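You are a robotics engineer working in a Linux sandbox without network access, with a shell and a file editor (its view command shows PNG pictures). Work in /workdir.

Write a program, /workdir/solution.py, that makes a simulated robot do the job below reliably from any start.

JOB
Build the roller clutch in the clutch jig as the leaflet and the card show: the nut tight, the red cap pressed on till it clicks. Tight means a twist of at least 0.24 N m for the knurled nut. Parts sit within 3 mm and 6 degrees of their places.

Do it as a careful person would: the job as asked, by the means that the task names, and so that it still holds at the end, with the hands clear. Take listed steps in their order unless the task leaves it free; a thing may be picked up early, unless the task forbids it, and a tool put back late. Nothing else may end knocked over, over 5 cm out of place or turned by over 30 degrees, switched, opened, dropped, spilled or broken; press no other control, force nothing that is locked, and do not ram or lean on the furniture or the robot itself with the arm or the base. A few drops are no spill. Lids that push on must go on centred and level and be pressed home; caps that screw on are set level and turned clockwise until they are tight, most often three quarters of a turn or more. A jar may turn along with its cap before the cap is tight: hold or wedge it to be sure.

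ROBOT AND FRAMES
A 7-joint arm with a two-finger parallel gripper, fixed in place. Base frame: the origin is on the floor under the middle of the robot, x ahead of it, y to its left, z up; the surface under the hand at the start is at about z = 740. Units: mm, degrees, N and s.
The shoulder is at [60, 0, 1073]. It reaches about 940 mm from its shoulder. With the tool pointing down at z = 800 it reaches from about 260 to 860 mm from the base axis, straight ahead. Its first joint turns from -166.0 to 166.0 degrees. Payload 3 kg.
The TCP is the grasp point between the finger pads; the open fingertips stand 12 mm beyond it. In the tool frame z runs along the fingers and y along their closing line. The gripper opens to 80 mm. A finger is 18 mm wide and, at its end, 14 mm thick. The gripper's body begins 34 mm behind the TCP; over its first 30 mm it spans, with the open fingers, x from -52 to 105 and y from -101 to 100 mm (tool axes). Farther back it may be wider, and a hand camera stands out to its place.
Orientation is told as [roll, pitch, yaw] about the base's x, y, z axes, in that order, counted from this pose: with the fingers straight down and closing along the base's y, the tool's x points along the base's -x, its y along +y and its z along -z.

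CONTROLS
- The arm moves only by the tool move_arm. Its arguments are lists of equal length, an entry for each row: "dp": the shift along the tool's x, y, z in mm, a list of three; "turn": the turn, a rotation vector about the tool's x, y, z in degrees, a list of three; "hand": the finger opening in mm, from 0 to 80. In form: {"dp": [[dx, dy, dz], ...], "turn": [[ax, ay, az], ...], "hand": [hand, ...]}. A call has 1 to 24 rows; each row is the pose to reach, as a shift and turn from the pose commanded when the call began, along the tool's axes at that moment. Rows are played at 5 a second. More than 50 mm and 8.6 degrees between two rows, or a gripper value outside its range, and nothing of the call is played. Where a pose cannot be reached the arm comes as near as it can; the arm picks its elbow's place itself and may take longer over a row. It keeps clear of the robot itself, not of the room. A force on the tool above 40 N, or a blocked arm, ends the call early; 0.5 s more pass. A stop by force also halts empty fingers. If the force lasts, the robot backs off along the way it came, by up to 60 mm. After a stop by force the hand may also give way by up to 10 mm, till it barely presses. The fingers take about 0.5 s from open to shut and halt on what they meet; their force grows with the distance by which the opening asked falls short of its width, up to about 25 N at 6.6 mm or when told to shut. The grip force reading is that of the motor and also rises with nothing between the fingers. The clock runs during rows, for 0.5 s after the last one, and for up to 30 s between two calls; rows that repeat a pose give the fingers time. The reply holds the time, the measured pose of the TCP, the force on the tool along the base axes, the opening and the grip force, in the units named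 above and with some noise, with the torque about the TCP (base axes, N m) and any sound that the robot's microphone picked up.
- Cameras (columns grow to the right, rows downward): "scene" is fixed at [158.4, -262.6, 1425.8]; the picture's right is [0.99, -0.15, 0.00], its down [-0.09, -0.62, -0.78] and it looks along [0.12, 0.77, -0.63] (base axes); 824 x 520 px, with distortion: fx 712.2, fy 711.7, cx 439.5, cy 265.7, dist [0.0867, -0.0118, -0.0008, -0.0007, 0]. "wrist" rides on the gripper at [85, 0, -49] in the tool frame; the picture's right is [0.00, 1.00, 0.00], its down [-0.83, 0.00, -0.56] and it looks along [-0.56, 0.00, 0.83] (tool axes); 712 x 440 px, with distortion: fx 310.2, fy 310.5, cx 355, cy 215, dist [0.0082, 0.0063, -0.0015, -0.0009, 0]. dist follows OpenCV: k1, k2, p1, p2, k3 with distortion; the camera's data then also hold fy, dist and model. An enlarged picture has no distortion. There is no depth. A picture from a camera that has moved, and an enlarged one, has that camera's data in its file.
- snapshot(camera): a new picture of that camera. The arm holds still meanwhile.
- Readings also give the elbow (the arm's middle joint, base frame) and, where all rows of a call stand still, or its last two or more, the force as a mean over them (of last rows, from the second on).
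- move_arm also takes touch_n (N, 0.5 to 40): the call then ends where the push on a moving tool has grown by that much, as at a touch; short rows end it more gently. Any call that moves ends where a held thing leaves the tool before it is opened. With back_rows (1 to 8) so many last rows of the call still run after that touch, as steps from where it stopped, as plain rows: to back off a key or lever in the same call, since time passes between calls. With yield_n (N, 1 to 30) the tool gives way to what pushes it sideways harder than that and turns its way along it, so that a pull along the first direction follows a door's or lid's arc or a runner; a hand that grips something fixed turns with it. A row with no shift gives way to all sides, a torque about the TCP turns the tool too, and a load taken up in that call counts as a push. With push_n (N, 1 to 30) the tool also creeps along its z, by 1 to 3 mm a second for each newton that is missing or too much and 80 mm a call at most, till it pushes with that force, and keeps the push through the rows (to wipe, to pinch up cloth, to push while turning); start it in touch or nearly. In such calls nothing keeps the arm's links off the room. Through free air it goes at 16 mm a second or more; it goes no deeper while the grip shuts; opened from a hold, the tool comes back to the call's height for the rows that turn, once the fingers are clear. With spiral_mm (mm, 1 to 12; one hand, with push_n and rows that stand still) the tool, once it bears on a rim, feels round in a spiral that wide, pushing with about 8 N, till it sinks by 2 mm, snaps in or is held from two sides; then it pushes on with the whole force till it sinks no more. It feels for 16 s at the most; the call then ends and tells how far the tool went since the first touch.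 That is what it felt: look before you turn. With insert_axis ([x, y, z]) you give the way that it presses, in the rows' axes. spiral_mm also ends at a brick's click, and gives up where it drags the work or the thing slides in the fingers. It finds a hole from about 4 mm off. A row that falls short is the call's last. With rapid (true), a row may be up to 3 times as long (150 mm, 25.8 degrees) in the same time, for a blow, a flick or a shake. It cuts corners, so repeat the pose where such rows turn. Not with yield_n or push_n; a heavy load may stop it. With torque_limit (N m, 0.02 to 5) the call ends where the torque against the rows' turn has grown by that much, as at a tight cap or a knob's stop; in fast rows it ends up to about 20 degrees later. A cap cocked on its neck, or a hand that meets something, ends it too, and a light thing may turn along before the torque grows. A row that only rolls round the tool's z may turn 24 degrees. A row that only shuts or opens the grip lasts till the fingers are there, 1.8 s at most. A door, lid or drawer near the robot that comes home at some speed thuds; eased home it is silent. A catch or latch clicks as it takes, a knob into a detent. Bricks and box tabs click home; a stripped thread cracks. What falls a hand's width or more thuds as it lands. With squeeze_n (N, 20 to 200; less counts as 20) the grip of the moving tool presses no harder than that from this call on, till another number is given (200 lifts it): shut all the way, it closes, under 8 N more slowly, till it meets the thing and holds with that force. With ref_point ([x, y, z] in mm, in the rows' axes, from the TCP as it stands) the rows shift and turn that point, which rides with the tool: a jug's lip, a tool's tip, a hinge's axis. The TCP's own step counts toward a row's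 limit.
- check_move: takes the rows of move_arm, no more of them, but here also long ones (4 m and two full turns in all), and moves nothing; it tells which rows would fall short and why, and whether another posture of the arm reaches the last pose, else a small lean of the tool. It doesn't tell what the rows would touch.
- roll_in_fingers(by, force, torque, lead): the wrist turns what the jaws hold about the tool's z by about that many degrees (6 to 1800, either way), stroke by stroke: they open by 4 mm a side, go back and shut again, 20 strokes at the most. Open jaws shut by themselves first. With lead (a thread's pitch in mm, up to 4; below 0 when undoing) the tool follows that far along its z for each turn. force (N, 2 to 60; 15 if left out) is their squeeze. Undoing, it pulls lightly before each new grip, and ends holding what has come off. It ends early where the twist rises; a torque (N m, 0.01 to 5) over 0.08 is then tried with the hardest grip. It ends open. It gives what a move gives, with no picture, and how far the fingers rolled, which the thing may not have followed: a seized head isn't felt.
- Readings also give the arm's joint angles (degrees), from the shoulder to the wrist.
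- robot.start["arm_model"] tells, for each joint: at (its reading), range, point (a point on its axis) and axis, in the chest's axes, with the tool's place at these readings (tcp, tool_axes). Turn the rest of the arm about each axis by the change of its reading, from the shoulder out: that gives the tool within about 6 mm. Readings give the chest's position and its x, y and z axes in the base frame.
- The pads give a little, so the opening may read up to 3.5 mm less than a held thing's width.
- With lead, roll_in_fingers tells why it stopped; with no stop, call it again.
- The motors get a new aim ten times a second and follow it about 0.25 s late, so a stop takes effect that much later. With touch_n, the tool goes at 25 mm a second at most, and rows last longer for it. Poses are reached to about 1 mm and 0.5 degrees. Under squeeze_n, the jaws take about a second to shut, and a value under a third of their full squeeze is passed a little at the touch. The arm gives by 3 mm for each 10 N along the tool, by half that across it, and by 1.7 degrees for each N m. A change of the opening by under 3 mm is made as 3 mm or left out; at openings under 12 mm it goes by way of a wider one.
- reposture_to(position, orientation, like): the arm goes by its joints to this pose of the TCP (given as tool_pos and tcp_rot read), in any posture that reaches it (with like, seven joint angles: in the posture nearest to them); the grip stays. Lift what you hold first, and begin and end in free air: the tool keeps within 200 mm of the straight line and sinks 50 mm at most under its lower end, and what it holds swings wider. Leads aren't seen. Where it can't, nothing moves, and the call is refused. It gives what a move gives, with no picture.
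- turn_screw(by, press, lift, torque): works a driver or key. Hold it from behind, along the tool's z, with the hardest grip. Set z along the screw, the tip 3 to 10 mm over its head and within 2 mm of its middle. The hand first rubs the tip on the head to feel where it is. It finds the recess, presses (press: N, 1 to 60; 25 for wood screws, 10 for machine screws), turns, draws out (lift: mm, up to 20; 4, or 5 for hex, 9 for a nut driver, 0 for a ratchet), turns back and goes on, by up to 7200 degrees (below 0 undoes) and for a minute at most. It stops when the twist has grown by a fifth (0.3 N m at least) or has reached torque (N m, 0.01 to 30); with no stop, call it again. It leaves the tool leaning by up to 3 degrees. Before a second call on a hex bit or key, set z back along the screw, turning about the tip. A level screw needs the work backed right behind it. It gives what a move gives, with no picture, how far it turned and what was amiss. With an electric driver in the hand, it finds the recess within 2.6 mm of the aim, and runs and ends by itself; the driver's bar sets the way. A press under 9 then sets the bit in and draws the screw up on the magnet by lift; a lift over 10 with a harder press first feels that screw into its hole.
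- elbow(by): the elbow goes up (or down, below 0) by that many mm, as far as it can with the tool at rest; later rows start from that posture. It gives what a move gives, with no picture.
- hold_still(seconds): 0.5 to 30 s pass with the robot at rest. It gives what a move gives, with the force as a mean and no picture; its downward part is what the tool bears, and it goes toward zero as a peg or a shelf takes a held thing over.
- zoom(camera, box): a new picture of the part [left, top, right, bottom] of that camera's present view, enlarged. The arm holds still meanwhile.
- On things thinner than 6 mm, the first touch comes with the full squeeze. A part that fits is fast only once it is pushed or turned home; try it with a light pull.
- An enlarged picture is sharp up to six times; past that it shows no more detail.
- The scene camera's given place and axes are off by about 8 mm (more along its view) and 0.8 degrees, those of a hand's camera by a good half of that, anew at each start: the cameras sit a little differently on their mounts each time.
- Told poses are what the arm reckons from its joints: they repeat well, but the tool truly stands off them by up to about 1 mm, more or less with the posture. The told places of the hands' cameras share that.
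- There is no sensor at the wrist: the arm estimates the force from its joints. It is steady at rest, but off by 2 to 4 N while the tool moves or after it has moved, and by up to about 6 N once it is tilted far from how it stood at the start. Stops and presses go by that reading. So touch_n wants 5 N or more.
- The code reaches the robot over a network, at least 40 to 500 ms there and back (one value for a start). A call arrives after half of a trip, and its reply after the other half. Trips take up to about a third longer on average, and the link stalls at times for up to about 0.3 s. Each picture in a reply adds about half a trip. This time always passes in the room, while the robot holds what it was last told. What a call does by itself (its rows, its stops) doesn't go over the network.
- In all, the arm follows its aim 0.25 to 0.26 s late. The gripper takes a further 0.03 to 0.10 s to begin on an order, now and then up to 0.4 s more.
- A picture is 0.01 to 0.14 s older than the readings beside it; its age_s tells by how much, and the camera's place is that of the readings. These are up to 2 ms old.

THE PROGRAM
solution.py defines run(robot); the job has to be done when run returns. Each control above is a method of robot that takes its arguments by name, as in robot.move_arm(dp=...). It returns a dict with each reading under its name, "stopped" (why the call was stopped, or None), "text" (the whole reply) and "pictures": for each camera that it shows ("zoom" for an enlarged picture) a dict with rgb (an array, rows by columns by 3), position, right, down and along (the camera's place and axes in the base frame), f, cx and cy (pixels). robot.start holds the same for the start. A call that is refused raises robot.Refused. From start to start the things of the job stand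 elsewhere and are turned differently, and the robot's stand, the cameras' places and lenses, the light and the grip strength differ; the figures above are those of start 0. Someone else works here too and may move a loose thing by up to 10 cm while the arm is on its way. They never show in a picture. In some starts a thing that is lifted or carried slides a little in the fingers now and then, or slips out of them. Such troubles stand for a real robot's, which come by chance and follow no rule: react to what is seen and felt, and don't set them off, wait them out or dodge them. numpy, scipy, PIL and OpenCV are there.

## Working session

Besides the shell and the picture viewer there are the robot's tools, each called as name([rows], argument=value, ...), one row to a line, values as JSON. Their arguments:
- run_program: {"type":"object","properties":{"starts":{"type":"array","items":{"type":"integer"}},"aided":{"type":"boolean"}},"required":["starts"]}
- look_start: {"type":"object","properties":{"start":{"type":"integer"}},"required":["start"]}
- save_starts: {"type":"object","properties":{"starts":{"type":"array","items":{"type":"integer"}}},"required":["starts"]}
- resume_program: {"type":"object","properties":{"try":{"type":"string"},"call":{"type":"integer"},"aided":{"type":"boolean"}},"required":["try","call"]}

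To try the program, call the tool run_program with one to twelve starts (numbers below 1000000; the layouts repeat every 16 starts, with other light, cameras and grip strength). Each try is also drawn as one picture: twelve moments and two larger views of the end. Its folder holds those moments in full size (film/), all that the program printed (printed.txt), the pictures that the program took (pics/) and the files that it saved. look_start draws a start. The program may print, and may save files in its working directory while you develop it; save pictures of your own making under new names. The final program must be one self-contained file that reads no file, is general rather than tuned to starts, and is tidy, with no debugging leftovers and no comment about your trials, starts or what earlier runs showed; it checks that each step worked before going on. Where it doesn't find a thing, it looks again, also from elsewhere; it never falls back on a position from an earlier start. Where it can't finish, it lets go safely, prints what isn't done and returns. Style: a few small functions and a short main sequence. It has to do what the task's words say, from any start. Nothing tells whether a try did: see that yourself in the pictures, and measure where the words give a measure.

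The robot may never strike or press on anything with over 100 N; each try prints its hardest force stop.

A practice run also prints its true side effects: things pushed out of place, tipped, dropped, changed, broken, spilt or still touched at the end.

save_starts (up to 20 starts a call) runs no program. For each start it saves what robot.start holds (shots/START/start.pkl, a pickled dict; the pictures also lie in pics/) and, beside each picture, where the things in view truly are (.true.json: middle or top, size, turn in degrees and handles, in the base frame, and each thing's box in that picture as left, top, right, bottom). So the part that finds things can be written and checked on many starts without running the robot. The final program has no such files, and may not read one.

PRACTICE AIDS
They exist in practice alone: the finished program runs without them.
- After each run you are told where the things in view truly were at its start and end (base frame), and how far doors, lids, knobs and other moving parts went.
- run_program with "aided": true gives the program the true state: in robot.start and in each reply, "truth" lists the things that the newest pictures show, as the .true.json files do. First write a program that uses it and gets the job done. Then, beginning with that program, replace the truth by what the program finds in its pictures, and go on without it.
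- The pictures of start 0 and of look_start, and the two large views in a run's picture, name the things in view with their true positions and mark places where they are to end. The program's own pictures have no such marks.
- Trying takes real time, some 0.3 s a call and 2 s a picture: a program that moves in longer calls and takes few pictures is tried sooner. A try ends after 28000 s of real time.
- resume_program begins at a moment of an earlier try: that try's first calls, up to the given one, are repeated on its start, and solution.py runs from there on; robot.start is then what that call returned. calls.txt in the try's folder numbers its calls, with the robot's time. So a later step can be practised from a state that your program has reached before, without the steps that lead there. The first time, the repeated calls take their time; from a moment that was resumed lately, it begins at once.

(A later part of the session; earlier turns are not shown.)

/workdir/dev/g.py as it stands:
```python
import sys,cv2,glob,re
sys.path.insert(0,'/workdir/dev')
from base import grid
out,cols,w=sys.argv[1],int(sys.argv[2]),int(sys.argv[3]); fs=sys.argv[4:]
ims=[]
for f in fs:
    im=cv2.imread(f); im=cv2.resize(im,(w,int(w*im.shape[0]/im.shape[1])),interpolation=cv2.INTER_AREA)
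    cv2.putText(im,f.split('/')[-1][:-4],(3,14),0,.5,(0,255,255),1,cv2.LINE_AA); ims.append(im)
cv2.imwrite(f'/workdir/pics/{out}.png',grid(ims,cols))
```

```bash
cd /workdir/runs; grep -h WALL 022_*/log.txt; grep -v "   measure" 022_start6/log.txt | tail -22 | cut -c1-250; for s in 1 2 4 6; do echo == $s; grep -h "INHAND" 022_start$s/log.txt | sed 's/INHAND [a-z]* //; s/| T.* t/t/' | cut -c1-75 | paste - - ; grep -c spiral 022_start$s/log.txt; done
```

```text
WALL 1074 {'move_arm': 492, 'snapshot': 15, 'zoom': 176, 'check_move': 33, 'roll_in_fingers': 299}
WALL 995 {'move_arm': 453, 'snapshot': 12, 'zoom': 161, 'check_move': 28, 'roll_in_fingers': 279}
WALL 1419 {'move_arm': 556, 'snapshot': 14, 'zoom': 186, 'check_move': 38, 'roll_in_fingers': 563}
WALL 681 {'move_arm': 412, 'snapshot': 11, 'zoom': 175, 'check_move': 35}
INSPECT True steel roller [26.88 -3.41 37.35] ypr [150.86   0.     0.  ] s0.71 | T [460.0, 528.0, 788.0] y20.0 t0 z[778.0, 798.0]
  #257 check_move {'n': 9, 'd': [-216.2, -15.3, 102.9], 'h': 80.0} every row is in reach
EASIEST [414.64 739.54 760.81] twist 146 lean 24 room [34.4  11.31 49.91] strain 2.9 cost 11.6
  #258 t447.2 move_a {'n': 19, 'd': [-216.2, -15.3, 27.9], 'h': 80.0} -> [415.0, 739.2, 836.1] [0.0, 24.0, -149.9] F [-2.0, 0.2, 0.9] Tz 0.09 op 79.9 0.0 j3 28.5  
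  #259 zoom {'camera': 'wrist', 'box': [219, 174, 478, 334]} 
SIGHT True clutch cover [419.7  742.71 740.93] ypr [-0. -0. -0.] s0.71 | T [419.0, 742.0, 746.0] y126.0 t0 z[740.0, 753.0]
  #260 t449.7 move_a {'n': 3, 'd': [-21.1, -0.3, 53.0], 'h': 48.0} -> [416.7, 741.0, 778.6] [0.0, 24.0, -149.9] F [-2.5, -1.4, 0.1] Tz 0.07 op 48.1 0.1 j3 26.2  
  #261 zoom {'camera': 'wrist', 'box': [176, 195, 520, 407]} 
SIGHT True clutch cover [419.41 742.64 740.93] ypr [-0. -0. -0.] s0.71 | T [419.0, 742.0, 746.0] y126.0 t0 z[740.0, 753.0]
  #262 t452.4 move_a {'n': 3, 'd': [-7.3, -0.0, 16.3], 'h': 48.0, 'touch_n': 8} -> [416.4, 741.0, 760.6] [0.0, 24.0, -149.9] F [-1.5, -0.2, 1.0] Tz 0.09 op 48.1 0.1 j3 25.5  
  #263 t453.9 move_a {'n': 2, 'd': [0.0, 0.0, 0.0], 'h': 0.0} -> [416.4, 741.0, 760.6] [0.0, 24.0, -149.9] F [-0.8, -0.8, -0.1] Tz 0.17 op 34.4 43.9 j3 25.5  {'mean force': [-1.07, -0.61, 0.17]}
TAKE clutch cover [419.65 742.72 741.09] ypr [-0. -0.  0.] s0.71 held clutch cover [-4.57 -0.   19.32] ypr [180.  24. 180.] s0.00
  #264 check_move {'n': 9, 'd': [-35.4, 176.6, -90.6], 'h': 0.0} every row is in reach
EASIEST [444.81 553.37 829.31] twist 5 lean 24 room [ 11.05  63.06 183.23] strain 0.1 cost 0.0
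RELEASE (15, np.int64(0))
  #265 t456.3 move_a {'n': 20, 'd': [-2.4, 125.1, -115.3], 'h': 0.0} -> [417.4, 735.9, 865.3] [-0.1, 24.3, -153.4] F [-1.6, -1.2, 0.1] Tz 0.12 op 0.0 32.6 j3 27.8 stopped in row 4: the held thing left the tool; the commanded pose is now the measured 
  #266 zoom {'camera': 'wrist', 'box': [271, 167, 712, 440]} 
REVIEW clutch jig [444.17 550.68 741.01] ypr [-44.75  -0.     0.  ] s0.00
  #267 zoom {'camera': 'wrist', 'box': [133, 174, 562, 440]} 
INHAND clutch cover [-1.73  0.02  0.5 ] ypr [-0.    7.26 -0.02] s0.04 | T [422.0, 738.0, 746.0] y130.0 t0 z[740.0, 753.0]
UNFINISHED the clutch cover slipped
WALL 681 {'move_arm': 412, 'snapshot': 11, 'zoom': 175, 'check_move': 35}
== 1
shaft [0.22 0.14 0.59] ypr [-0.   -1.33 -0.2 ] s0.62 t0 z[778.0, 859.0]	bush [ 0.24  0.33 -0.25] ypr [-0.   -0.04 -0.15] s0.75 t0 z[845.0, 854.0]
drum [ 0.27 -0.11 -0.8 ] ypr [ 0.   -0.02 -0.69] s0.71 t1 z[843.0, 875.0]	star [ 0.12 -0.02 -0.18] ypr [ 0.   -0.07 -0.19] s0.63 t0 z[845.0, 865.0]
spring [-0.51  0.18  0.37] ypr [ 0.   -0.17 -0.08] s0.47 t2 z[817.0, 838.0]	spring [ 0.83  0.05 -0.25] ypr [ 0.    0.19 -0.04] s0.61 t0 z[818.0, 838.0]
spring [-0.1   0.08  0.14] ypr [-0.    0.2  -0.02] s0.63 t0 z[818.0, 838.0]	spring [-1.04 -0.07  0.08] ypr [ 0.    0.38 -0.03] s0.52 t0 z[818.0, 838.0]
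roller [0.16 0.19 0.31] ypr [ 0.    0.41 -0.11] s0.59 t1 z[818.0, 838.0]	roller [-0.51  0.01  0.01] ypr [-0.    0.05 -0.06] s0.67 t0 z[817.0, 838.0]
roller [0.16 0.12 0.08] ypr [ 0.   -0.08 -0.1 ] s0.66 t1 z[817.0, 838.0]	roller [-0.73  0.26  0.4 ] ypr [-0.   -0.33 -0.22] s0.70 t0 z[818.0, 838.0]
cover [0.15 0.42 0.27] ypr [-0.   -0.19 -0.16] s0.63 t0 z[845.0, 859.0]	nut [ 0.33 -0.16  0.05] ypr [-0.    0.24  0.09] s0.65 t0 z[845.0, 856.0]
cap [1.28 0.12 0.63] ypr [-0.   -0.34 -0.05] s0.51 t2 z[847.0, 861.0]	
0
== 2
shaft [ 0.08 -0.14 -0.62] ypr [-0.   -0.09  0.21] s0.71 t0 z[778.0, 859.0]	bush [ 0.21 -0.3  -0.35] ypr [ 0.   -0.2   0.13] s0.82 t0 z[844.0, 853.0]
drum [ 0.91  0.17 -0.66] ypr [-0.    0.08  0.47] s0.75 t1 z[843.0, 874.0]	star [ 0.07 -0.06  0.06] ypr [-0.   -0.13  0.08] s0.75 t0 z[845.0, 864.0]
spring [ 1.66 -0.01  1.84] ypr [0.   1.23 0.  ] s0.57 t2 z[814.0, 835.0]	spring [ 0.09 -0.16 -0.12] ypr [-0.    0.44  0.09] s0.64 t2 z[817.0, 838.0]
spring [-0.4  -0.14 -0.18] ypr [-0.    0.36  0.11] s0.68 t0 z[818.0, 838.0]	spring [ 0.1  -0.21  0.3 ] ypr [-0.   -0.11  0.09] s0.56 t0 z[817.0, 837.0]
roller [-0.39 -0.18 -0.48] ypr [-0.    0.35  0.12] s0.68 t1 z[817.0, 837.0]	roller [-1.79  0.06  1.4 ] ypr [ 0.   -1.9   0.12] s0.74 t0 z[818.0, 838.0]
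roller [0.09 0.02 0.1 ] ypr [0.   0.2  0.04] s0.75 t0 z[817.0, 837.0]	roller [-0.47  0.11 -0.07] ypr [0.   0.25 0.  ] s0.77 t0 z[817.0, 837.0]
cover [0.41 0.06 0.52] ypr [-0.    0.03 -0.13] s0.72 t0 z[846.0, 859.0]	nut [ 0.01 -0.24  0.07] ypr [-0.   -0.34  0.13] s0.72 t0 z[845.0, 856.0]
cap [ 1.92 -0.22  1.28] ypr [-0.   -0.72  0.14] s0.80 t0 z[848.0, 862.0]	
0
== 4
shaft [0.13 0.1  0.18] ypr [ 0.   -0.51 -0.15] s0.68 t0 z[778.0, 860.0]	bush [-0.14  0.15 -0.05] ypr [-0.  -0.3 -0.1] s0.76 t0 z[845.0, 853.0]
drum [ 1.    0.15 -1.55] ypr [-0.    0.01 -0.2 ] s0.57 t1 z[843.0, 874.0]	star [ 0.68  0.39 -0.57] ypr [-0.   -0.21 -0.  ] s0.69 t0 z[845.0, 865.0]
spring [-0.15  0.13 -0.16] ypr [ 0.   -0.13 -0.1 ] s0.62 t1 z[817.0, 837.0]	spring [ 0.05 -0.09  0.  ] ypr [-0.    0.59 -0.01] s0.53 t2 z[817.0, 838.0]
spring [-0.32  0.14  0.62] ypr [ 0.    2.13 -0.08] s0.54 t1 z[817.0, 838.0]	spring [ 0.57  0.12 -0.48] ypr [ 0.    0.24 -0.11] s0.74 t1 z[817.0, 838.0]
roller [ 0.35  0.16 -0.29] ypr [ 0.    0.24 -0.19] s0.73 t1 z[818.0, 838.0]	roller [-0.81  0.11 -0.29] ypr [ 0.    0.48 -0.05] s0.55 t0 z[817.0, 837.0]
roller [-0.74  0.1   0.03] ypr [0.   0.15 0.04] s0.74 t0 z[818.0, 838.0]	roller [0.24 0.13 0.28] ypr [-0.   -0.77 -0.05] s0.49 t0 z[818.0, 838.0]
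cover [ 1.08  0.34 -0.8 ] ypr [-0.   -0.96 -0.26] s0.56 t0 z[845.0, 858.0]	nut [ 1.82  0.1  -0.76] ypr [-0.   -0.44 -0.03] s0.59 t0 z[846.0, 857.0]
cap [1.71 0.21 0.94] ypr [ 0.   -0.86 -0.09] s0.75 t0 z[847.0, 861.0]	
1
== 6
shaft [ 0.5  -0.08 -0.34] ypr [-0.   -0.51  0.04] s0.62 t1 z[777.0, 859.0]	bush [ 0.49  0.27 -0.04] ypr [-0.   -0.11 -0.02] s0.75 t0 z[844.0, 853.0]
drum [ 2.15  0.05 -3.43] ypr [0.   0.55 0.06] s0.52 t2 z[842.0, 876.0]	star [ 0.67  0.09 -0.45] ypr [-0.   -0.34 -0.19] s0.50 t0 z[845.0, 865.0]
spring [ 0.44  0.06 -0.59] ypr [-0.    1.21  0.03] s0.54 t2 z[817.0, 837.0]	spring [ 0.64  0.06 -0.72] ypr [ 0.    0.44 -0.05] s0.65 t2 z[817.0, 837.0]
spring [ 0.12  0.12 -0.21] ypr [-0.    0.52 -0.09] s0.60 t0 z[817.0, 837.0]	spring [ 0.33  0.14 -0.76] ypr [ 0.    0.91 -0.06] s0.62 t1 z[817.0, 837.0]
roller [0.24 0.11 0.17] ypr [ 0.   -0.03 -0.1 ] s0.73 t0 z[818.0, 838.0]	roller [ 0.28 -0.03  0.26] ypr [-0.    0.33  0.09] s0.61 t1 z[817.0, 837.0]
roller [ 0.58 -0.05  0.04] ypr [-0.    0.09 -0.02] s0.69 t1 z[818.0, 838.0]	roller [ 0.19 -0.17 -0.19] ypr [-0.    0.4   0.06] s0.70 t0 z[817.0, 837.0]
cover [-1.73  0.02  0.5 ] ypr [-0.    7.26 -0.02] s0.04 t0 z[740.0, 753.0]	
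1
```

```bash
cd /workdir/runs; f() { ls 022_start$1/o_*hand.png | sed -n "$2p"; }; python3 ../dev/g.py a 3 620 $(f 2 5) $(f 2 10) $(f 2 15) $(f 6 3) $(f 4 14) $(f 1 5) $(f 4 12) $(f 4 4) $(f 6 13); grep -v "   measure" 022_start2/log.txt | grep -B12 -A12 "INHAND rubber spring \[ 1.66" | cut -c1-220
```

```text
  #124 zoom {'camera': 'wrist', 'box': [287, 239, 428, 326]} 
SIGHT True rubber spring [ 378.6  -115.47  740.63] ypr [ 0. -0. -0.] s0.86 | T [378.0, -115.0, 750.0] y49.0 t0 z[740.0, 760.0]
  #125 t157.0 move_a {'n': 4, 'd': [-0.1, 0.1, 18.2], 'h': 24.0, 'touch_n': 8} -> [379.4, -115.8, 764.9] [0.0, -0.2, -15.0] F [-2.2, 0.0, -1.9] Tz -0.05 op 23.7 0.0 j3 -3.6  
  #126 t158.2 move_a {'n': 2, 'd': [0.0, 0.0, -0.0], 'h': 0.0} -> [379.3, -115.7, 765.1] [0.0, -0.2, -15.0] F [-2.5, 0.3, -1.5] Tz -0.05 op 10.4 28.1 j3 -3.7  {'mean force': [-2.43, 0.24, -1.5]}
TAKE rubber spring [ 378.88 -115.64  740.35] ypr [ 0. -0.  0.] s0.86 held rubber spring [ 0.5   0.   24.75] ypr [-180.    0. -180.] s0.00
  #127 check_move {'n': 9, 'd': [-149.2, -203.8, -61.4], 'h': 0.0} every row is in reach
EASIEST [ 470.23 -351.09  826.73] twist -5 lean 0 room [ 11.07 120.03 168.07] strain 0.1 cost 65.0
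RELEASE (0, np.int64(13))
  #128 t161.8 move_a {'n': 13, 'd': [-149.2, -203.8, -77.4], 'h': 0.0} -> [470.0, -351.5, 842.5] [0.0, 0.0, -44.9] F [-1.5, -1.1, -1.3] Tz 0.1 op 10.4 27.9 j3 -34.7  
  #129 zoom {'camera': 'wrist', 'box': [0, 0, 676, 418]} 
REVIEW clutch jig [ 444.07 -337.35  741.02] ypr [44.88  0.    0.  ] s0.00
  #130 zoom {'camera': 'wrist', 'box': [264, 271, 451, 386]} 
INHAND rubber spring [ 1.66 -0.01  1.84] ypr [0.   1.23 0.  ] s0.57 | T [469.0, -351.0, 825.0] y15.0 t2 z[814.0, 835.0]
  #131 t163.5 move_a {'n': 2, 'd': [-0.3, 0.4, 10.3], 'h': 0.0} -> [470.3, -351.3, 832.2] [0.0, 0.1, -45.4] F [-1.8, -1.9, -1.8] Tz -0.04 op 10.4 27.9 j3 -33.6  
  #132 t164.8 move_a {'n': 4, 'd': [-0.0, 0.0, 16.0], 'h': 0.0, 'touch_n': 7} -> [471.0, -351.2, 816.0] [0.0, 0.1, -45.4] F [-1.0, -0.8, -0.9] Tz 0.08 op 10.4 27.6 j3 -31.8  
LOWER True off [ 0.28 -0.18 -0.38]
  #133 t166.0 move_a {'n': 2, 'd': [0.0, -0.0, 0.0], 'h': 18.0} -> [470.9, -351.2, 816.1] [0.0, 0.1, -45.4] F [-0.9, -0.7, -0.9] Tz 0.07 op 18.1 0.1 j3 -31.8  {'mean force': [-0.91, -0.71, -0.89]}
  #134 t167.0 move_a {'n': 2, 'd': [0.0, -0.0, -47.0], 'h': 18.0} -> [470.8, -351.7, 863.3] [0.0, 0.0, -45.3] F [-1.2, -0.1, -1.8] Tz -0.12 op 18.1 0.0 j3 -36.7  
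  #135 t168.4 move_a {'n': 2, 'd': [0.0, -0.0, 0.0], 'h': 80.0} -> [470.9, -351.7, 863.2] [0.0, 0.1, -45.3] F [-1.2, 0.0, -1.7] Tz -0.13 op 79.5 0.0 j3 -36.7  {'mean force': [-1.21, -0.01, -1.68]}
  #136 zoom {'camera': 'wrist', 'box': [77, 0, 590, 316]} 
REVIEW clutch jig [ 443.74 -337.7   741.53] ypr [44.87  0.    0.  ] s0.00
INSPECT True rubber spring [  8.6  -28.53  37.1 ] ypr [-90.02   0.    -0.  ] s0.77 | T [470.0, -351.0, 788.0] y15.0 t0 z[778.0, 798.0]
  #137 check_move {'n': 9, 'd': [191.0, 83.3, 97.7], 'h': 80.0} every row is in reach
EASIEST [ 395.12 -156.84  765.63] twist -5 lean 0 room [ 37.23 227.77 256.8 ] strain 0.1 cost 0.0
  #138 t173.0 move_a {'n': 11, 'd': [191.0, 83.3, 22.7], 'h': 80.0} -> [395.5, -156.9, 840.4] [0.0, 0.1, -30.0] F [-0.2, -2.9, 0.0] Tz 0.07 op 79.5 0.0 j3 -38.2  
```

View /workdir/pics/a.png

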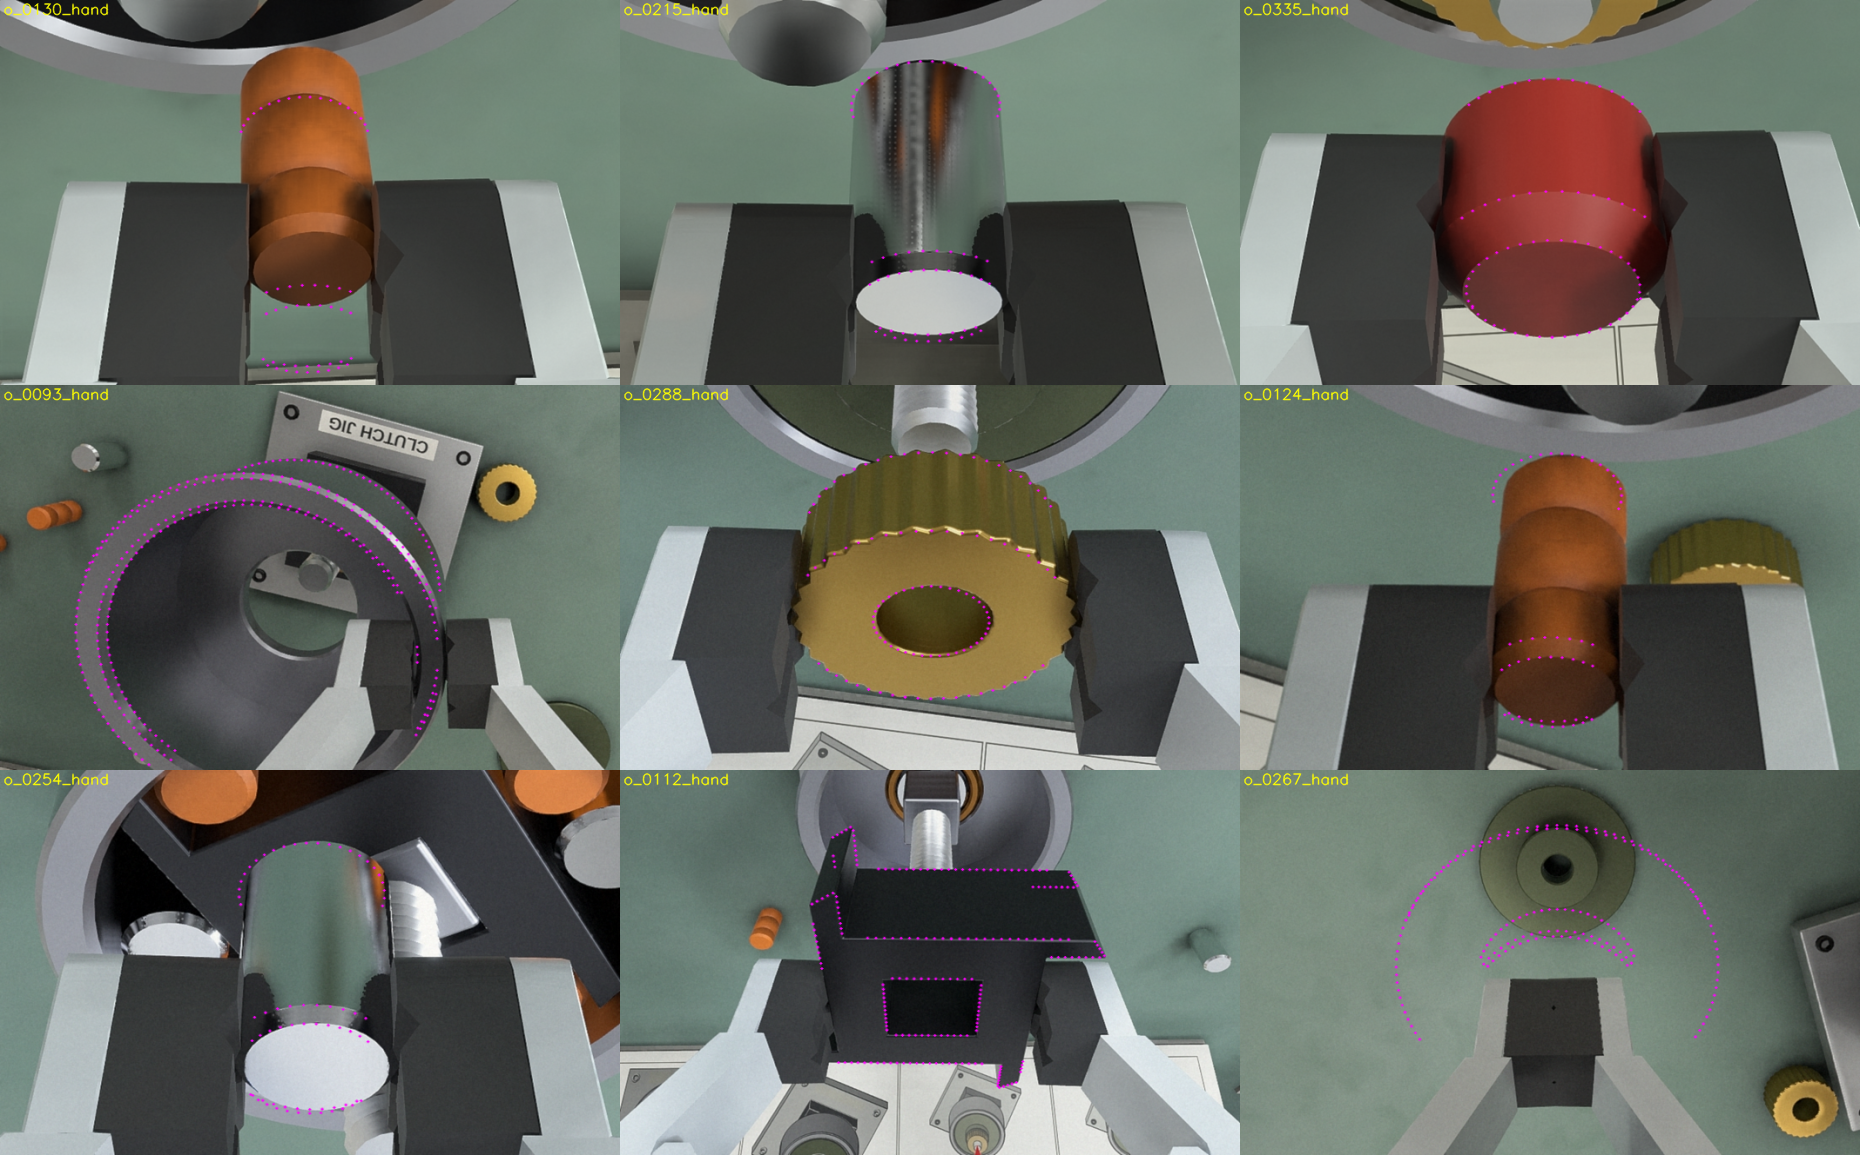

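```bash
cd /workdir/dev; wc -l p[0-9]_*.py watch.py harness.py; cat p1_shapes.py p2_vision.py
```

```text
  215 p1_shapes.py
  187 p2_vision.py
  112 p3_arm.py
   71 p4_bench.py
   61 p5_find_calib.py
  125 p6_bench.py
  210 p7_job.py
   56 watch.py
   24 harness.py
 1061 total
"""Builds the roller clutch in its jig.

The hand camera is calibrated on the jig. Each part is then found from above, measured by fitting
its edges, gripped, measured again in the fingers, set in by touch and inspected in its place.
Lengths are in mm and angles in degrees; a pose is a 4 x 4 matrix in the base frame.
"""
import itertools
from dataclasses import dataclass, field, replace
from functools import cached_property

import cv2
import numpy as np
from scipy import ndimage
from scipy.spatial.transform import Rotation

TABLE = 740.0                                   # nominal height of the bench
STAND = 275.0                                   # nothing on the bench is taller than this
CEILING = 1110.0                                # at this height the hand passes over everything
SHOULDER = np.array([60.0, 0.0, 1073.0])
FINGERTIP = 12.0                                # how far the fingertips stand beyond the TCP
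LEANS = (0, 8, -8, 16, -16, 24, 32)             # pitches at which the hand still clears the bench
UP = np.array([0.0, 0.0, 1.0])


class Unfinished(Exception):
    """The job cannot go on; the text says why."""


# ---------------------------------------------------------------- poses

def pose(position=(0, 0, 0), yaw=0.0, pitch=0.0, roll=0.0):
    result = np.eye(4)
    result[:3, :3] = Rotation.from_euler("xyz", [roll, pitch, yaw], degrees=True).as_matrix()
    result[:3, 3] = position
    return result


def tool_pose(position, yaw, pitch=0.0, roll=0.0):
    """The tool's pose for angles as the robot tells them: all zero is fingers down."""
    return pose(position, yaw, pitch, roll) @ np.diag([-1.0, 1.0, -1.0, 1.0])


def carried(frame, points):
    return np.asarray(points, float) @ frame[:3, :3].T + frame[:3, 3]


def shifted(frame, by):
    return pose(by) @ frame


def raised(frame, height):
    return shifted(frame, UP * max(0, height - frame[2, 3]))


def nudged(frame, change):
    """The frame moved by (shift, rotation vector) along its own axes."""
    step = pose(change[:3])
    step[:3, :3] = Rotation.from_rotvec(change[3:6], degrees=True).as_matrix()
    return frame @ step


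def yaw_of(frame):
    """The heading that the frame's y axis gives; a lean about that axis leaves it alone."""
    return np.degrees(np.arctan2(-frame[0, 1], frame[1, 1]))


def tilt_of(frame):
    return np.degrees(np.arccos(np.clip(frame[2, 2], -1, 1)))


def bearing(point):
    return np.degrees(np.arctan2(point[1] - SHOULDER[1], point[0] - SHOULDER[0]))


def wrapped(angle, period=360.0):
    return (angle + period / 2) % period - period / 2


def apart(a, b):
    """The level distance between two frames."""
    return np.linalg.norm(a[:2, 3] - b[:2, 3])


# ---------------------------------------------------------------- shapes
# An edge is an array of samples (x, y, z, tangent). A solid is a round or square tube
# (norm, inner half width, outer half width, bottom, top) that may hide edges from a camera.

ROUND, SQUARE = 2, np.inf


def rings(*circles, centre=(0, 0)):
    samples = []
    for radius, z in circles:
        a = np.linspace(0, 2 * np.pi, int(24 + 2.5 * radius), endpoint=False)
        samples.append(np.c_[centre[0] + radius * np.cos(a), centre[1] + radius * np.sin(a),
                             np.full_like(a, z), -np.sin(a), np.cos(a), 0 * a])
    return np.vstack(samples)


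def fourfold(*corners):
    """The path through these corners and its three copies at quarter turns."""
    samples = []
    for a, b in zip(np.array(corners, float), np.array(corners[1:], float)):
        length = np.linalg.norm(b - a)
        along = np.linspace(0.1, 0.9, int(3 + min(length, 50) / 2))[:, None]
        samples.append(np.c_[a + along * (b - a), np.tile((b - a) / length, (len(along), 1))])
    path = np.vstack(samples)
    turns = [pose(yaw=90 * k) for k in range(4)]
    return np.vstack([np.c_[carried(t, path[:, :3]), carried(t, path[:, 3:])] for t in turns])


def squares(*outlines):
    return np.vstack([fourfold((half, -half, z), (half, half, z)) for half, z in outlines])


def star_edges(hand):
    """The cam star; hand (1 or -1) tells at which end of each face the tooth stands."""
    outline = [(20.5, -28.3), (20.5, 15.8), (31.4, 15.8), (28.3, 20.5)]
    return np.vstack([fourfold(*[(x, hand * y, z) for x, y in outline]) for z in (0.2, 19.1)]
                     + [squares((9.4, 19.1))])


@dataclass(frozen=True, eq=False)
class Kind:
    name: str
    radius: float
    height: float
    edges: np.ndarray
    solids: list
    width: float = 0.0          # across the place where it is gripped
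    tips: float = 0.0           # height of the fingertips over its foot in that grip
    seat: float = 0.0           # height of its foot over the bench once it is built in
    square: bool = False        # whether its turn matters
    hand: int = 1
    aside: float = 0.0          # how far from its axis it is gripped

    @property
    def extent(self):
        return np.hypot(self.radius, self.height / 2)


JIG = Kind("clutch jig", 77, 24,
           np.vstack([squares((54.65, 9.55), (29.85, 9.55), (29.85, 23.55), (15.45, 23.55))]
                     + [rings((3.95, 10.65), centre=c) for c in itertools.product((-45.85, 45.85), repeat=2)]),
           [(SQUARE, 0, 54.65, 0, 9.6), (SQUARE, 15.45, 29.85, 9.2, 23.6)], square=True)
SHAFT = Kind("clutch shaft", 23, 81,
             np.vstack([rings((22.7, 18.9), (12.8, 19.7), (12.9, 28.3), (11.9, 29.3), (5.95, 79.1), (5, 80.8)),
                        squares((14.9, 0.5), (8.95, 29.2), (8.75, 47.8)), fourfold((8.75, 8.75, 30), (8.75, 8.75, 47))]),
             [(SQUARE, 0, 15, 0, 14), (ROUND, 0, 22.4, 14, 19), (ROUND, 0, 12.6, 19, 28.5),
              (SQUARE, 0, 8.7, 28.5, 48), (ROUND, 0, 5.8, 48, 80.5)],
             width=18, tips=38, seat=10, square=True)
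BUSH = Kind("bronze bush", 22, 9,
            rings((21.85, 2.3), (21.15, 3.15), (16.15, 3.1), (16.4, 8), (15.7, 8.7), (14, 8.7), (13.35, 7.8)),
            [(ROUND, 13.5, 21.7, 0, 2.8), (ROUND, 13.8, 16.1, 2.8, 8.6)], width=33, tips=4, seat=30)
DRUM = Kind("clutch drum", 43, 30, rings((42.8, 0.8), (42.75, 28.9), (41.75, 29.9), (36.95, 29.9), (35.75, 28.6)),
            [(ROUND, 17, 42.6, 0, 5), (ROUND, 36.2, 42.6, 5, 29.7)], width=7, tips=18, seat=33, aside=39.3)
STARS = [Kind("cam star", 35.4, 19, star_edges(hand), [(SQUARE, 9.4, 20.5, 0, 19), (ROUND, 35, 35, 0, 19)],
              width=41, tips=12, seat=39, square=True, hand=hand) for hand in (1, -1)]
SPRING = Kind("rubber spring", 6, 20, rings((6, 1.1), (6, 19.1), (5, 20.1)), [(ROUND, 0, 5.8, 0, 19.6)],
              width=12, tips=13, seat=38)
ROLLER = Kind("steel roller", 7, 20, rings((7, 1.1), (7, 19.1), (6, 20.1)), [(ROUND, 0, 6.8, 0, 19.6)],
              width=14, tips=13, seat=38)
COVER = Kind("clutch cover", 35.5, 13,
             rings((35.3, 0.7), (35.25, 2.85), (17.7, 3), (17.9, 12.2), (17.2, 13), (7.1, 13.1), (6.45, 12.2)),
             [(ROUND, 6.5, 35.3, 0, 2.9), (ROUND, 6.8, 17.7, 2.5, 12.8)], width=36, tips=5, seat=59)
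NUT = Kind("knurled nut", 16, 11, rings((15.5, 0), (15.4, 10.8), (6.45, 10.8), (6.45, 0)),
           [(ROUND, 6.4, 15.3, 0, 10.8)], width=31, tips=3, seat=82.5)
CAP = Kind("thread cap", 9.5, 13.5, rings((9.5, 0), (9.5, 11), (7, 13.5)),
           [(ROUND, 0, 9.4, 0, 11), (ROUND, 0, 7.5, 11, 13.2)], width=19, tips=4, seat=85)
SEQUENCE = [SHAFT, BUSH, DRUM, STARS[0], *[SPRING] * 4, *[ROLLER] * 4, COVER, NUT, CAP]
KINDS = [SHAFT, BUSH, DRUM, *STARS, SPRING, ROLLER, COVER, NUT, CAP]
PITCH, NUT_HOME = 1.75, 72.0                            # the thread, and the nut's seat once it is tight
BAYS = {SPRING: (27.1, 9.2), ROLLER: (28.05, -5.0)}     # beside a face of the star whose tooth is at +y


@dataclass(eq=False)
class Part:
    kind: Kind
    frame: np.ndarray           # the origin is the middle of its foot
    score: float = 0.0          # the share of its edges that the picture showed

    def point(self, share=0.5):
        return carried(self.frame, UP * self.kind.height * share)

    def covers(self, points):
        local = carried(np.linalg.inv(self.frame), points)
        inside = np.zeros(local.shape[:-1], bool)
        for norm, inner, outer, bottom, top in self.kind.solids:
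            r = np.linalg.norm(local[..., :2], norm, axis=-1)
            inside |= ((r > inner + 0.2 if inner else True) & (r < outer - 0.2)
                       & (local[..., 2] > bottom + 0.2) & (local[..., 2] < top - 0.2))
        return inside

    def distance(self, points):
        """How far the points are from the part, its holes counted as filled."""
        local = carried(np.linalg.inv(self.frame), points)
        gaps = []
        for norm, _, outer, bottom, top in self.kind.solids:
            aside = np.linalg.norm(local[..., :2], norm, axis=-1) - outer
            above = np.maximum(local[..., 2] - top, bottom - local[..., 2])
            gaps.append(np.where((aside > 0) & (above > 0), np.hypot(aside, above), np.maximum(aside, above)))
        return np.min(gaps, 0)


@dataclass
class Fingers:
    """The two fingers, as something that hides edges."""
    frame: np.ndarray
    opening: float

    def covers(self, points):
        x, y, z = np.moveaxis(carried(np.linalg.inv(self.frame), points), -1, 0)
        out = np.abs(y) - self.opening / 2
        return (np.abs(x) < 11) & (out > -1.5) & (out < 17 + np.maximum(-z, 0)) & (z < FINGERTIP + 1.5)


# ---------------------------------------------------------------- pictures and edge fitting

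class Picture:
    """A picture with its camera; mount is the correction to the camera's told pose."""

    def __init__(self, shot, mount, fingers):
        self.shot, self.rgb, self.fingers = shot, np.ascontiguousarray(shot["rgb"]), fingers
        self.told = pose(shot["position"])
        axes = np.array([shot["right"], shot["down"], shot["along"]]).T
        self.told[:3, :3] = Rotation.from_matrix(axes).as_matrix()
        self.size = np.array(self.rgb.shape[1::-1])
        self.remount(mount)

    def remount(self, mount):
        self.frame = nudged(self.told, mount)
        self.eye = self.frame[:3, 3]

    def project(self, points):
        seen = (points - self.eye) @ self.frame[:3, :3]
        depth = np.maximum(seen[..., 2], 1.0)
        x, y = np.clip(seen[..., 0] / depth, -2, 2), np.clip(seen[..., 1] / depth, -2, 2)
        if self.shot.get("dist") is not None:
            k1, k2, p1, p2, k3 = self.shot["dist"]
            r = np.minimum(x * x + y * y, 2.5)
            gain = 1 + r * (k1 + r * (k2 + r * k3))
            x, y = (x * gain + 2 * p1 * x * y + p2 * (r + 2 * x * x),
                    y * gain + p1 * (r + 2 * y * y) + 2 * p2 * x * y)
        f = self.shot["f"]
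        return np.stack([f * x + self.shot["cx"], self.shot.get("fy", f) * y + self.shot["cy"]], -1)

    def scale(self, point):
        """Pixels for each mm at that point."""
        return self.shot["f"] / max((point - self.eye) @ self.frame[:3, 2], 1.0)

    def shows(self, points, margin=3):
        uv = self.project(points)
        return ((uv > margin) & (uv < self.size - 1 - margin)).all(-1)

    def sees(self, points, bodies=()):
        """Which points are in the picture with neither a finger nor one of the bodies before them."""
        rays = self.eye - points
        lengths = np.linalg.norm(rays, axis=1, keepdims=True)
        steps = np.r_[np.arange(0.4, 6, 0.4), np.arange(6, 110, 1.5)][:, None, None]
        near = points + np.minimum(steps / lengths, 1) * rays
        far = self.eye - np.minimum(np.arange(50, 130, 2.5)[:, None, None] / lengths, 1) * rays
        hidden = self.fingers.covers(far).any(0)
        for body in bodies:
            hidden |= body.covers(near).any(0)
        return ~hidden & self.shows(points)

    @cached_property
    def smooth(self):
        return cv2.GaussianBlur(self.rgb.astype(np.float32), (0, 0), 1.0)

    @cached_property
    def edge_field(self):
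        """Thin colour edges as (cos, sin) of twice their direction, weaker for faint ones."""
        gx, gy = (cv2.Sobel(self.smooth, cv2.CV_32F, *d) / 8 for d in ((1, 0), (0, 1)))
        best = (gx * gx + gy * gy).argmax(2)[..., None]
        gx, gy = (np.take_along_axis(g, best, 2)[..., 0] for g in (gx, gy))
        size = np.hypot(gx, gy) + 1e-6
        floor = max(1.0, 3 * np.median(size))
        thin = cv2.Canny((64 * gx).astype(np.int16), (64 * gy).astype(np.int16),
                         48 * floor, 72 * floor, L2gradient=True) > 0
        weight = thin / ((size + floor) * size)
        return np.dstack([(gx * gx - gy * gy) * weight, 2 * gx * gy * weight]).astype(np.float32)

    def agreement(self, uv, normals, blur):
        """For each sample, how well an edge of its direction runs within blur pixels of it."""
        spread = cv2.GaussianBlur(self.edge_field, (0, 0), blur) * (2.6 * blur)
        found = sample(spread, uv)
        nx, ny = normals[..., 0], normals[..., 1]
        return np.clip(found[..., 0] * (nx * nx - ny * ny) + found[..., 1] * 2 * nx * ny, -0.3, 1)

    def edge_offsets(self, uv, normals, reach):
        """For each sample, the way along its normal to the nearest clear edge, and if there is one."""
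        steps = np.arange(-reach - 1.25, reach + 1.3, 0.5)
        colours = sample(self.smooth, uv[:, None] + normals[:, None] * steps[:, None], cv2.INTER_CUBIC)
        slope = 2 * np.linalg.norm(np.diff(colours, axis=1), axis=2)
        before, here, after, way = slope[:, :-2], slope[:, 1:-1], slope[:, 2:], steps[1:-2] + 0.25
        merit = (here >= before) * (here > after) * (here > 2) * np.sqrt(here) * np.exp(-1.4 * (way / reach) ** 2)
        best = np.arange(len(uv)), merit.argmax(1)
        bend = np.minimum(before[best] - 2 * here[best] + after[best], -1e-6)
        return way[best[1]] + np.clip(0.25 * (before[best] - after[best]) / bend, -0.5, 0.5), merit[best] > 0


def sample(image, uv, interpolation=cv2.INTER_LINEAR):
    uv = uv.astype(np.float32)
    return cv2.remap(image, uv[..., 0], uv[..., 1], interpolation)


def drawn(picture, frame, edges):
    """Where the edge samples of a thing in this pose fall in the picture, and their normals."""
    uv = picture.project(carried(frame, edges[:, :3]))
    along = picture.project(carried(frame, edges[:, :3] + 0.1 * edges[:, 3:])) - uv
    along /= np.linalg.norm(along, axis=1, keepdims=True) + 1e-9
    return uv, np.c_[along[:, 1], -along[:, 0]]


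def visible_edges(picture, part, others=()):
    edges = part.kind.edges
    return edges[picture.sees(carried(part.frame, edges[:, :3]), [part, *others])]


def match(picture, part, others=()):
    """The share of the part's visible edges that the picture bears out."""
    edges = visible_edges(picture, part, others)
    if len(edges) < 12:
        return 0.0
    uv, normals = drawn(picture, part.frame, edges)
    return float(picture.agreement(uv[None], normals, max(1.2, 0.2 * picture.scale(part.point()))).mean())


def search(picture, part, spans, others=()):
    """Tries poses on ever finer grids; spans bound the shifts and turns along the part's axes."""
    scale, spans = picture.scale(part.point()), np.array(spans, float)
    lever = np.radians(max(part.kind.radius, part.kind.height / 2))
    per_unit = np.array([1, 1, 1, lever, lever, lever])
    step = max(0.5, 1.2 / scale)
    while np.prod(2 * np.ceil(spans * per_unit / step) + 1) > 6000:
        step *= 1.2
    while True:
        edges = visible_edges(picture, part, others)
        edges = edges[::1 + len(edges) // 250]
        if len(edges) < 12:
            return part
        counts = np.ceil(spans * per_unit / step).astype(int)
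        shifts, turns = (np.array(list(itertools.product(*[np.linspace(-spans[k], spans[k], 2 * counts[k] + 1)
                                                           for k in axes]))) for axes in ((0, 1, 2), (3, 4, 5)))
        frames = [nudged(part.frame, np.r_[0, 0, 0, turn]) for turn in turns]
        moves = (shifts @ part.frame[:3, :3].T)[:, None]
        uv = np.vstack([picture.project(carried(frame, edges[:, :3]) + moves) for frame in frames])
        normals = np.repeat([drawn(picture, frame, edges)[1] for frame in frames], len(shifts), 0)
        best = picture.agreement(uv, normals, max(1.0, 0.6 * step * scale)).mean(1).argmax()
        part = Part(part.kind, nudged(part.frame, np.r_[shifts[best % len(shifts)], turns[best // len(shifts)]]))
        if step * scale <= 1.5:
            return part
        spans, step = np.minimum(spans, 1.2 * step / per_unit), 0.4 * step


def refine(scene, slack, reaches):
    """Robust least squares that draws edges onto pictures.

    scene(x) gives (picture, frame, edges) for each view; x starts at zero, and slack tells how far
    each of its entries may be expected to move.
    """
    x, stiffness = np.zeros(len(slack)), np.diag(8 / np.maximum(slack, 1e-4) ** 2)
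    for reach in reaches:
        views = scene(x)
        marks = [drawn(*view) for view in views]
        offsets, found = (np.concatenate(a) for a in zip(*[
            view[0].edge_offsets(*mark, reach) for view, mark in zip(views, marks)]))
        uv, normals = (np.vstack(a) for a in zip(*marks))
        slopes = np.array([
            ((np.vstack([p.project(carried(f, e[:, :3])) for p, f, e in scene(x + h)]) - uv) * normals).sum(1)
            for h in 0.01 * np.eye(len(x))]) / 0.01
        weights = found * 1.0
        for _ in range(8):
            step = np.linalg.solve((slopes * weights) @ slopes.T + stiffness,
                                   (slopes * weights) @ offsets - stiffness @ x)
            weights = found / (1 + ((offsets - step @ slopes) / max(0.7, reach / 3)) ** 2) ** 2
        x += step
    return x


def fitted(pictures, parts, slack, others=()):
    """The parts, moved as one so that their edges fit the pictures best."""
    anchor, views = parts[0].frame, []
    for picture, part in itertools.product(pictures, parts):
        edges = visible_edges(picture, part, [other for other in (*parts, *others) if other is not part])
        views += [(picture, part, edges)] * (len(edges) >= 12)

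    def moved(frame, x):
        return nudged(anchor, x) @ np.linalg.inv(anchor) @ frame

    change = np.zeros(6)
    if views:
        change = refine(lambda x: [(picture, moved(part.frame, x), edges) for picture, part, edges in views],
                        np.array(slack, float), (np.clip(0.5 * pictures[0].scale(parts[0].point()), 3, 6), 3, 2, 2))
    return [replace(part, frame=moved(part.frame, change)) for part in parts]


def measure(picture, guess, spans, others=(), slack=None):
    """The part's pose from one picture: a search within spans, then a fine fit within slack."""
    part, = fitted([picture], [search(picture, guess, spans, others)], slack or spans, others)
    return replace(part, score=match(picture, part, others))
```

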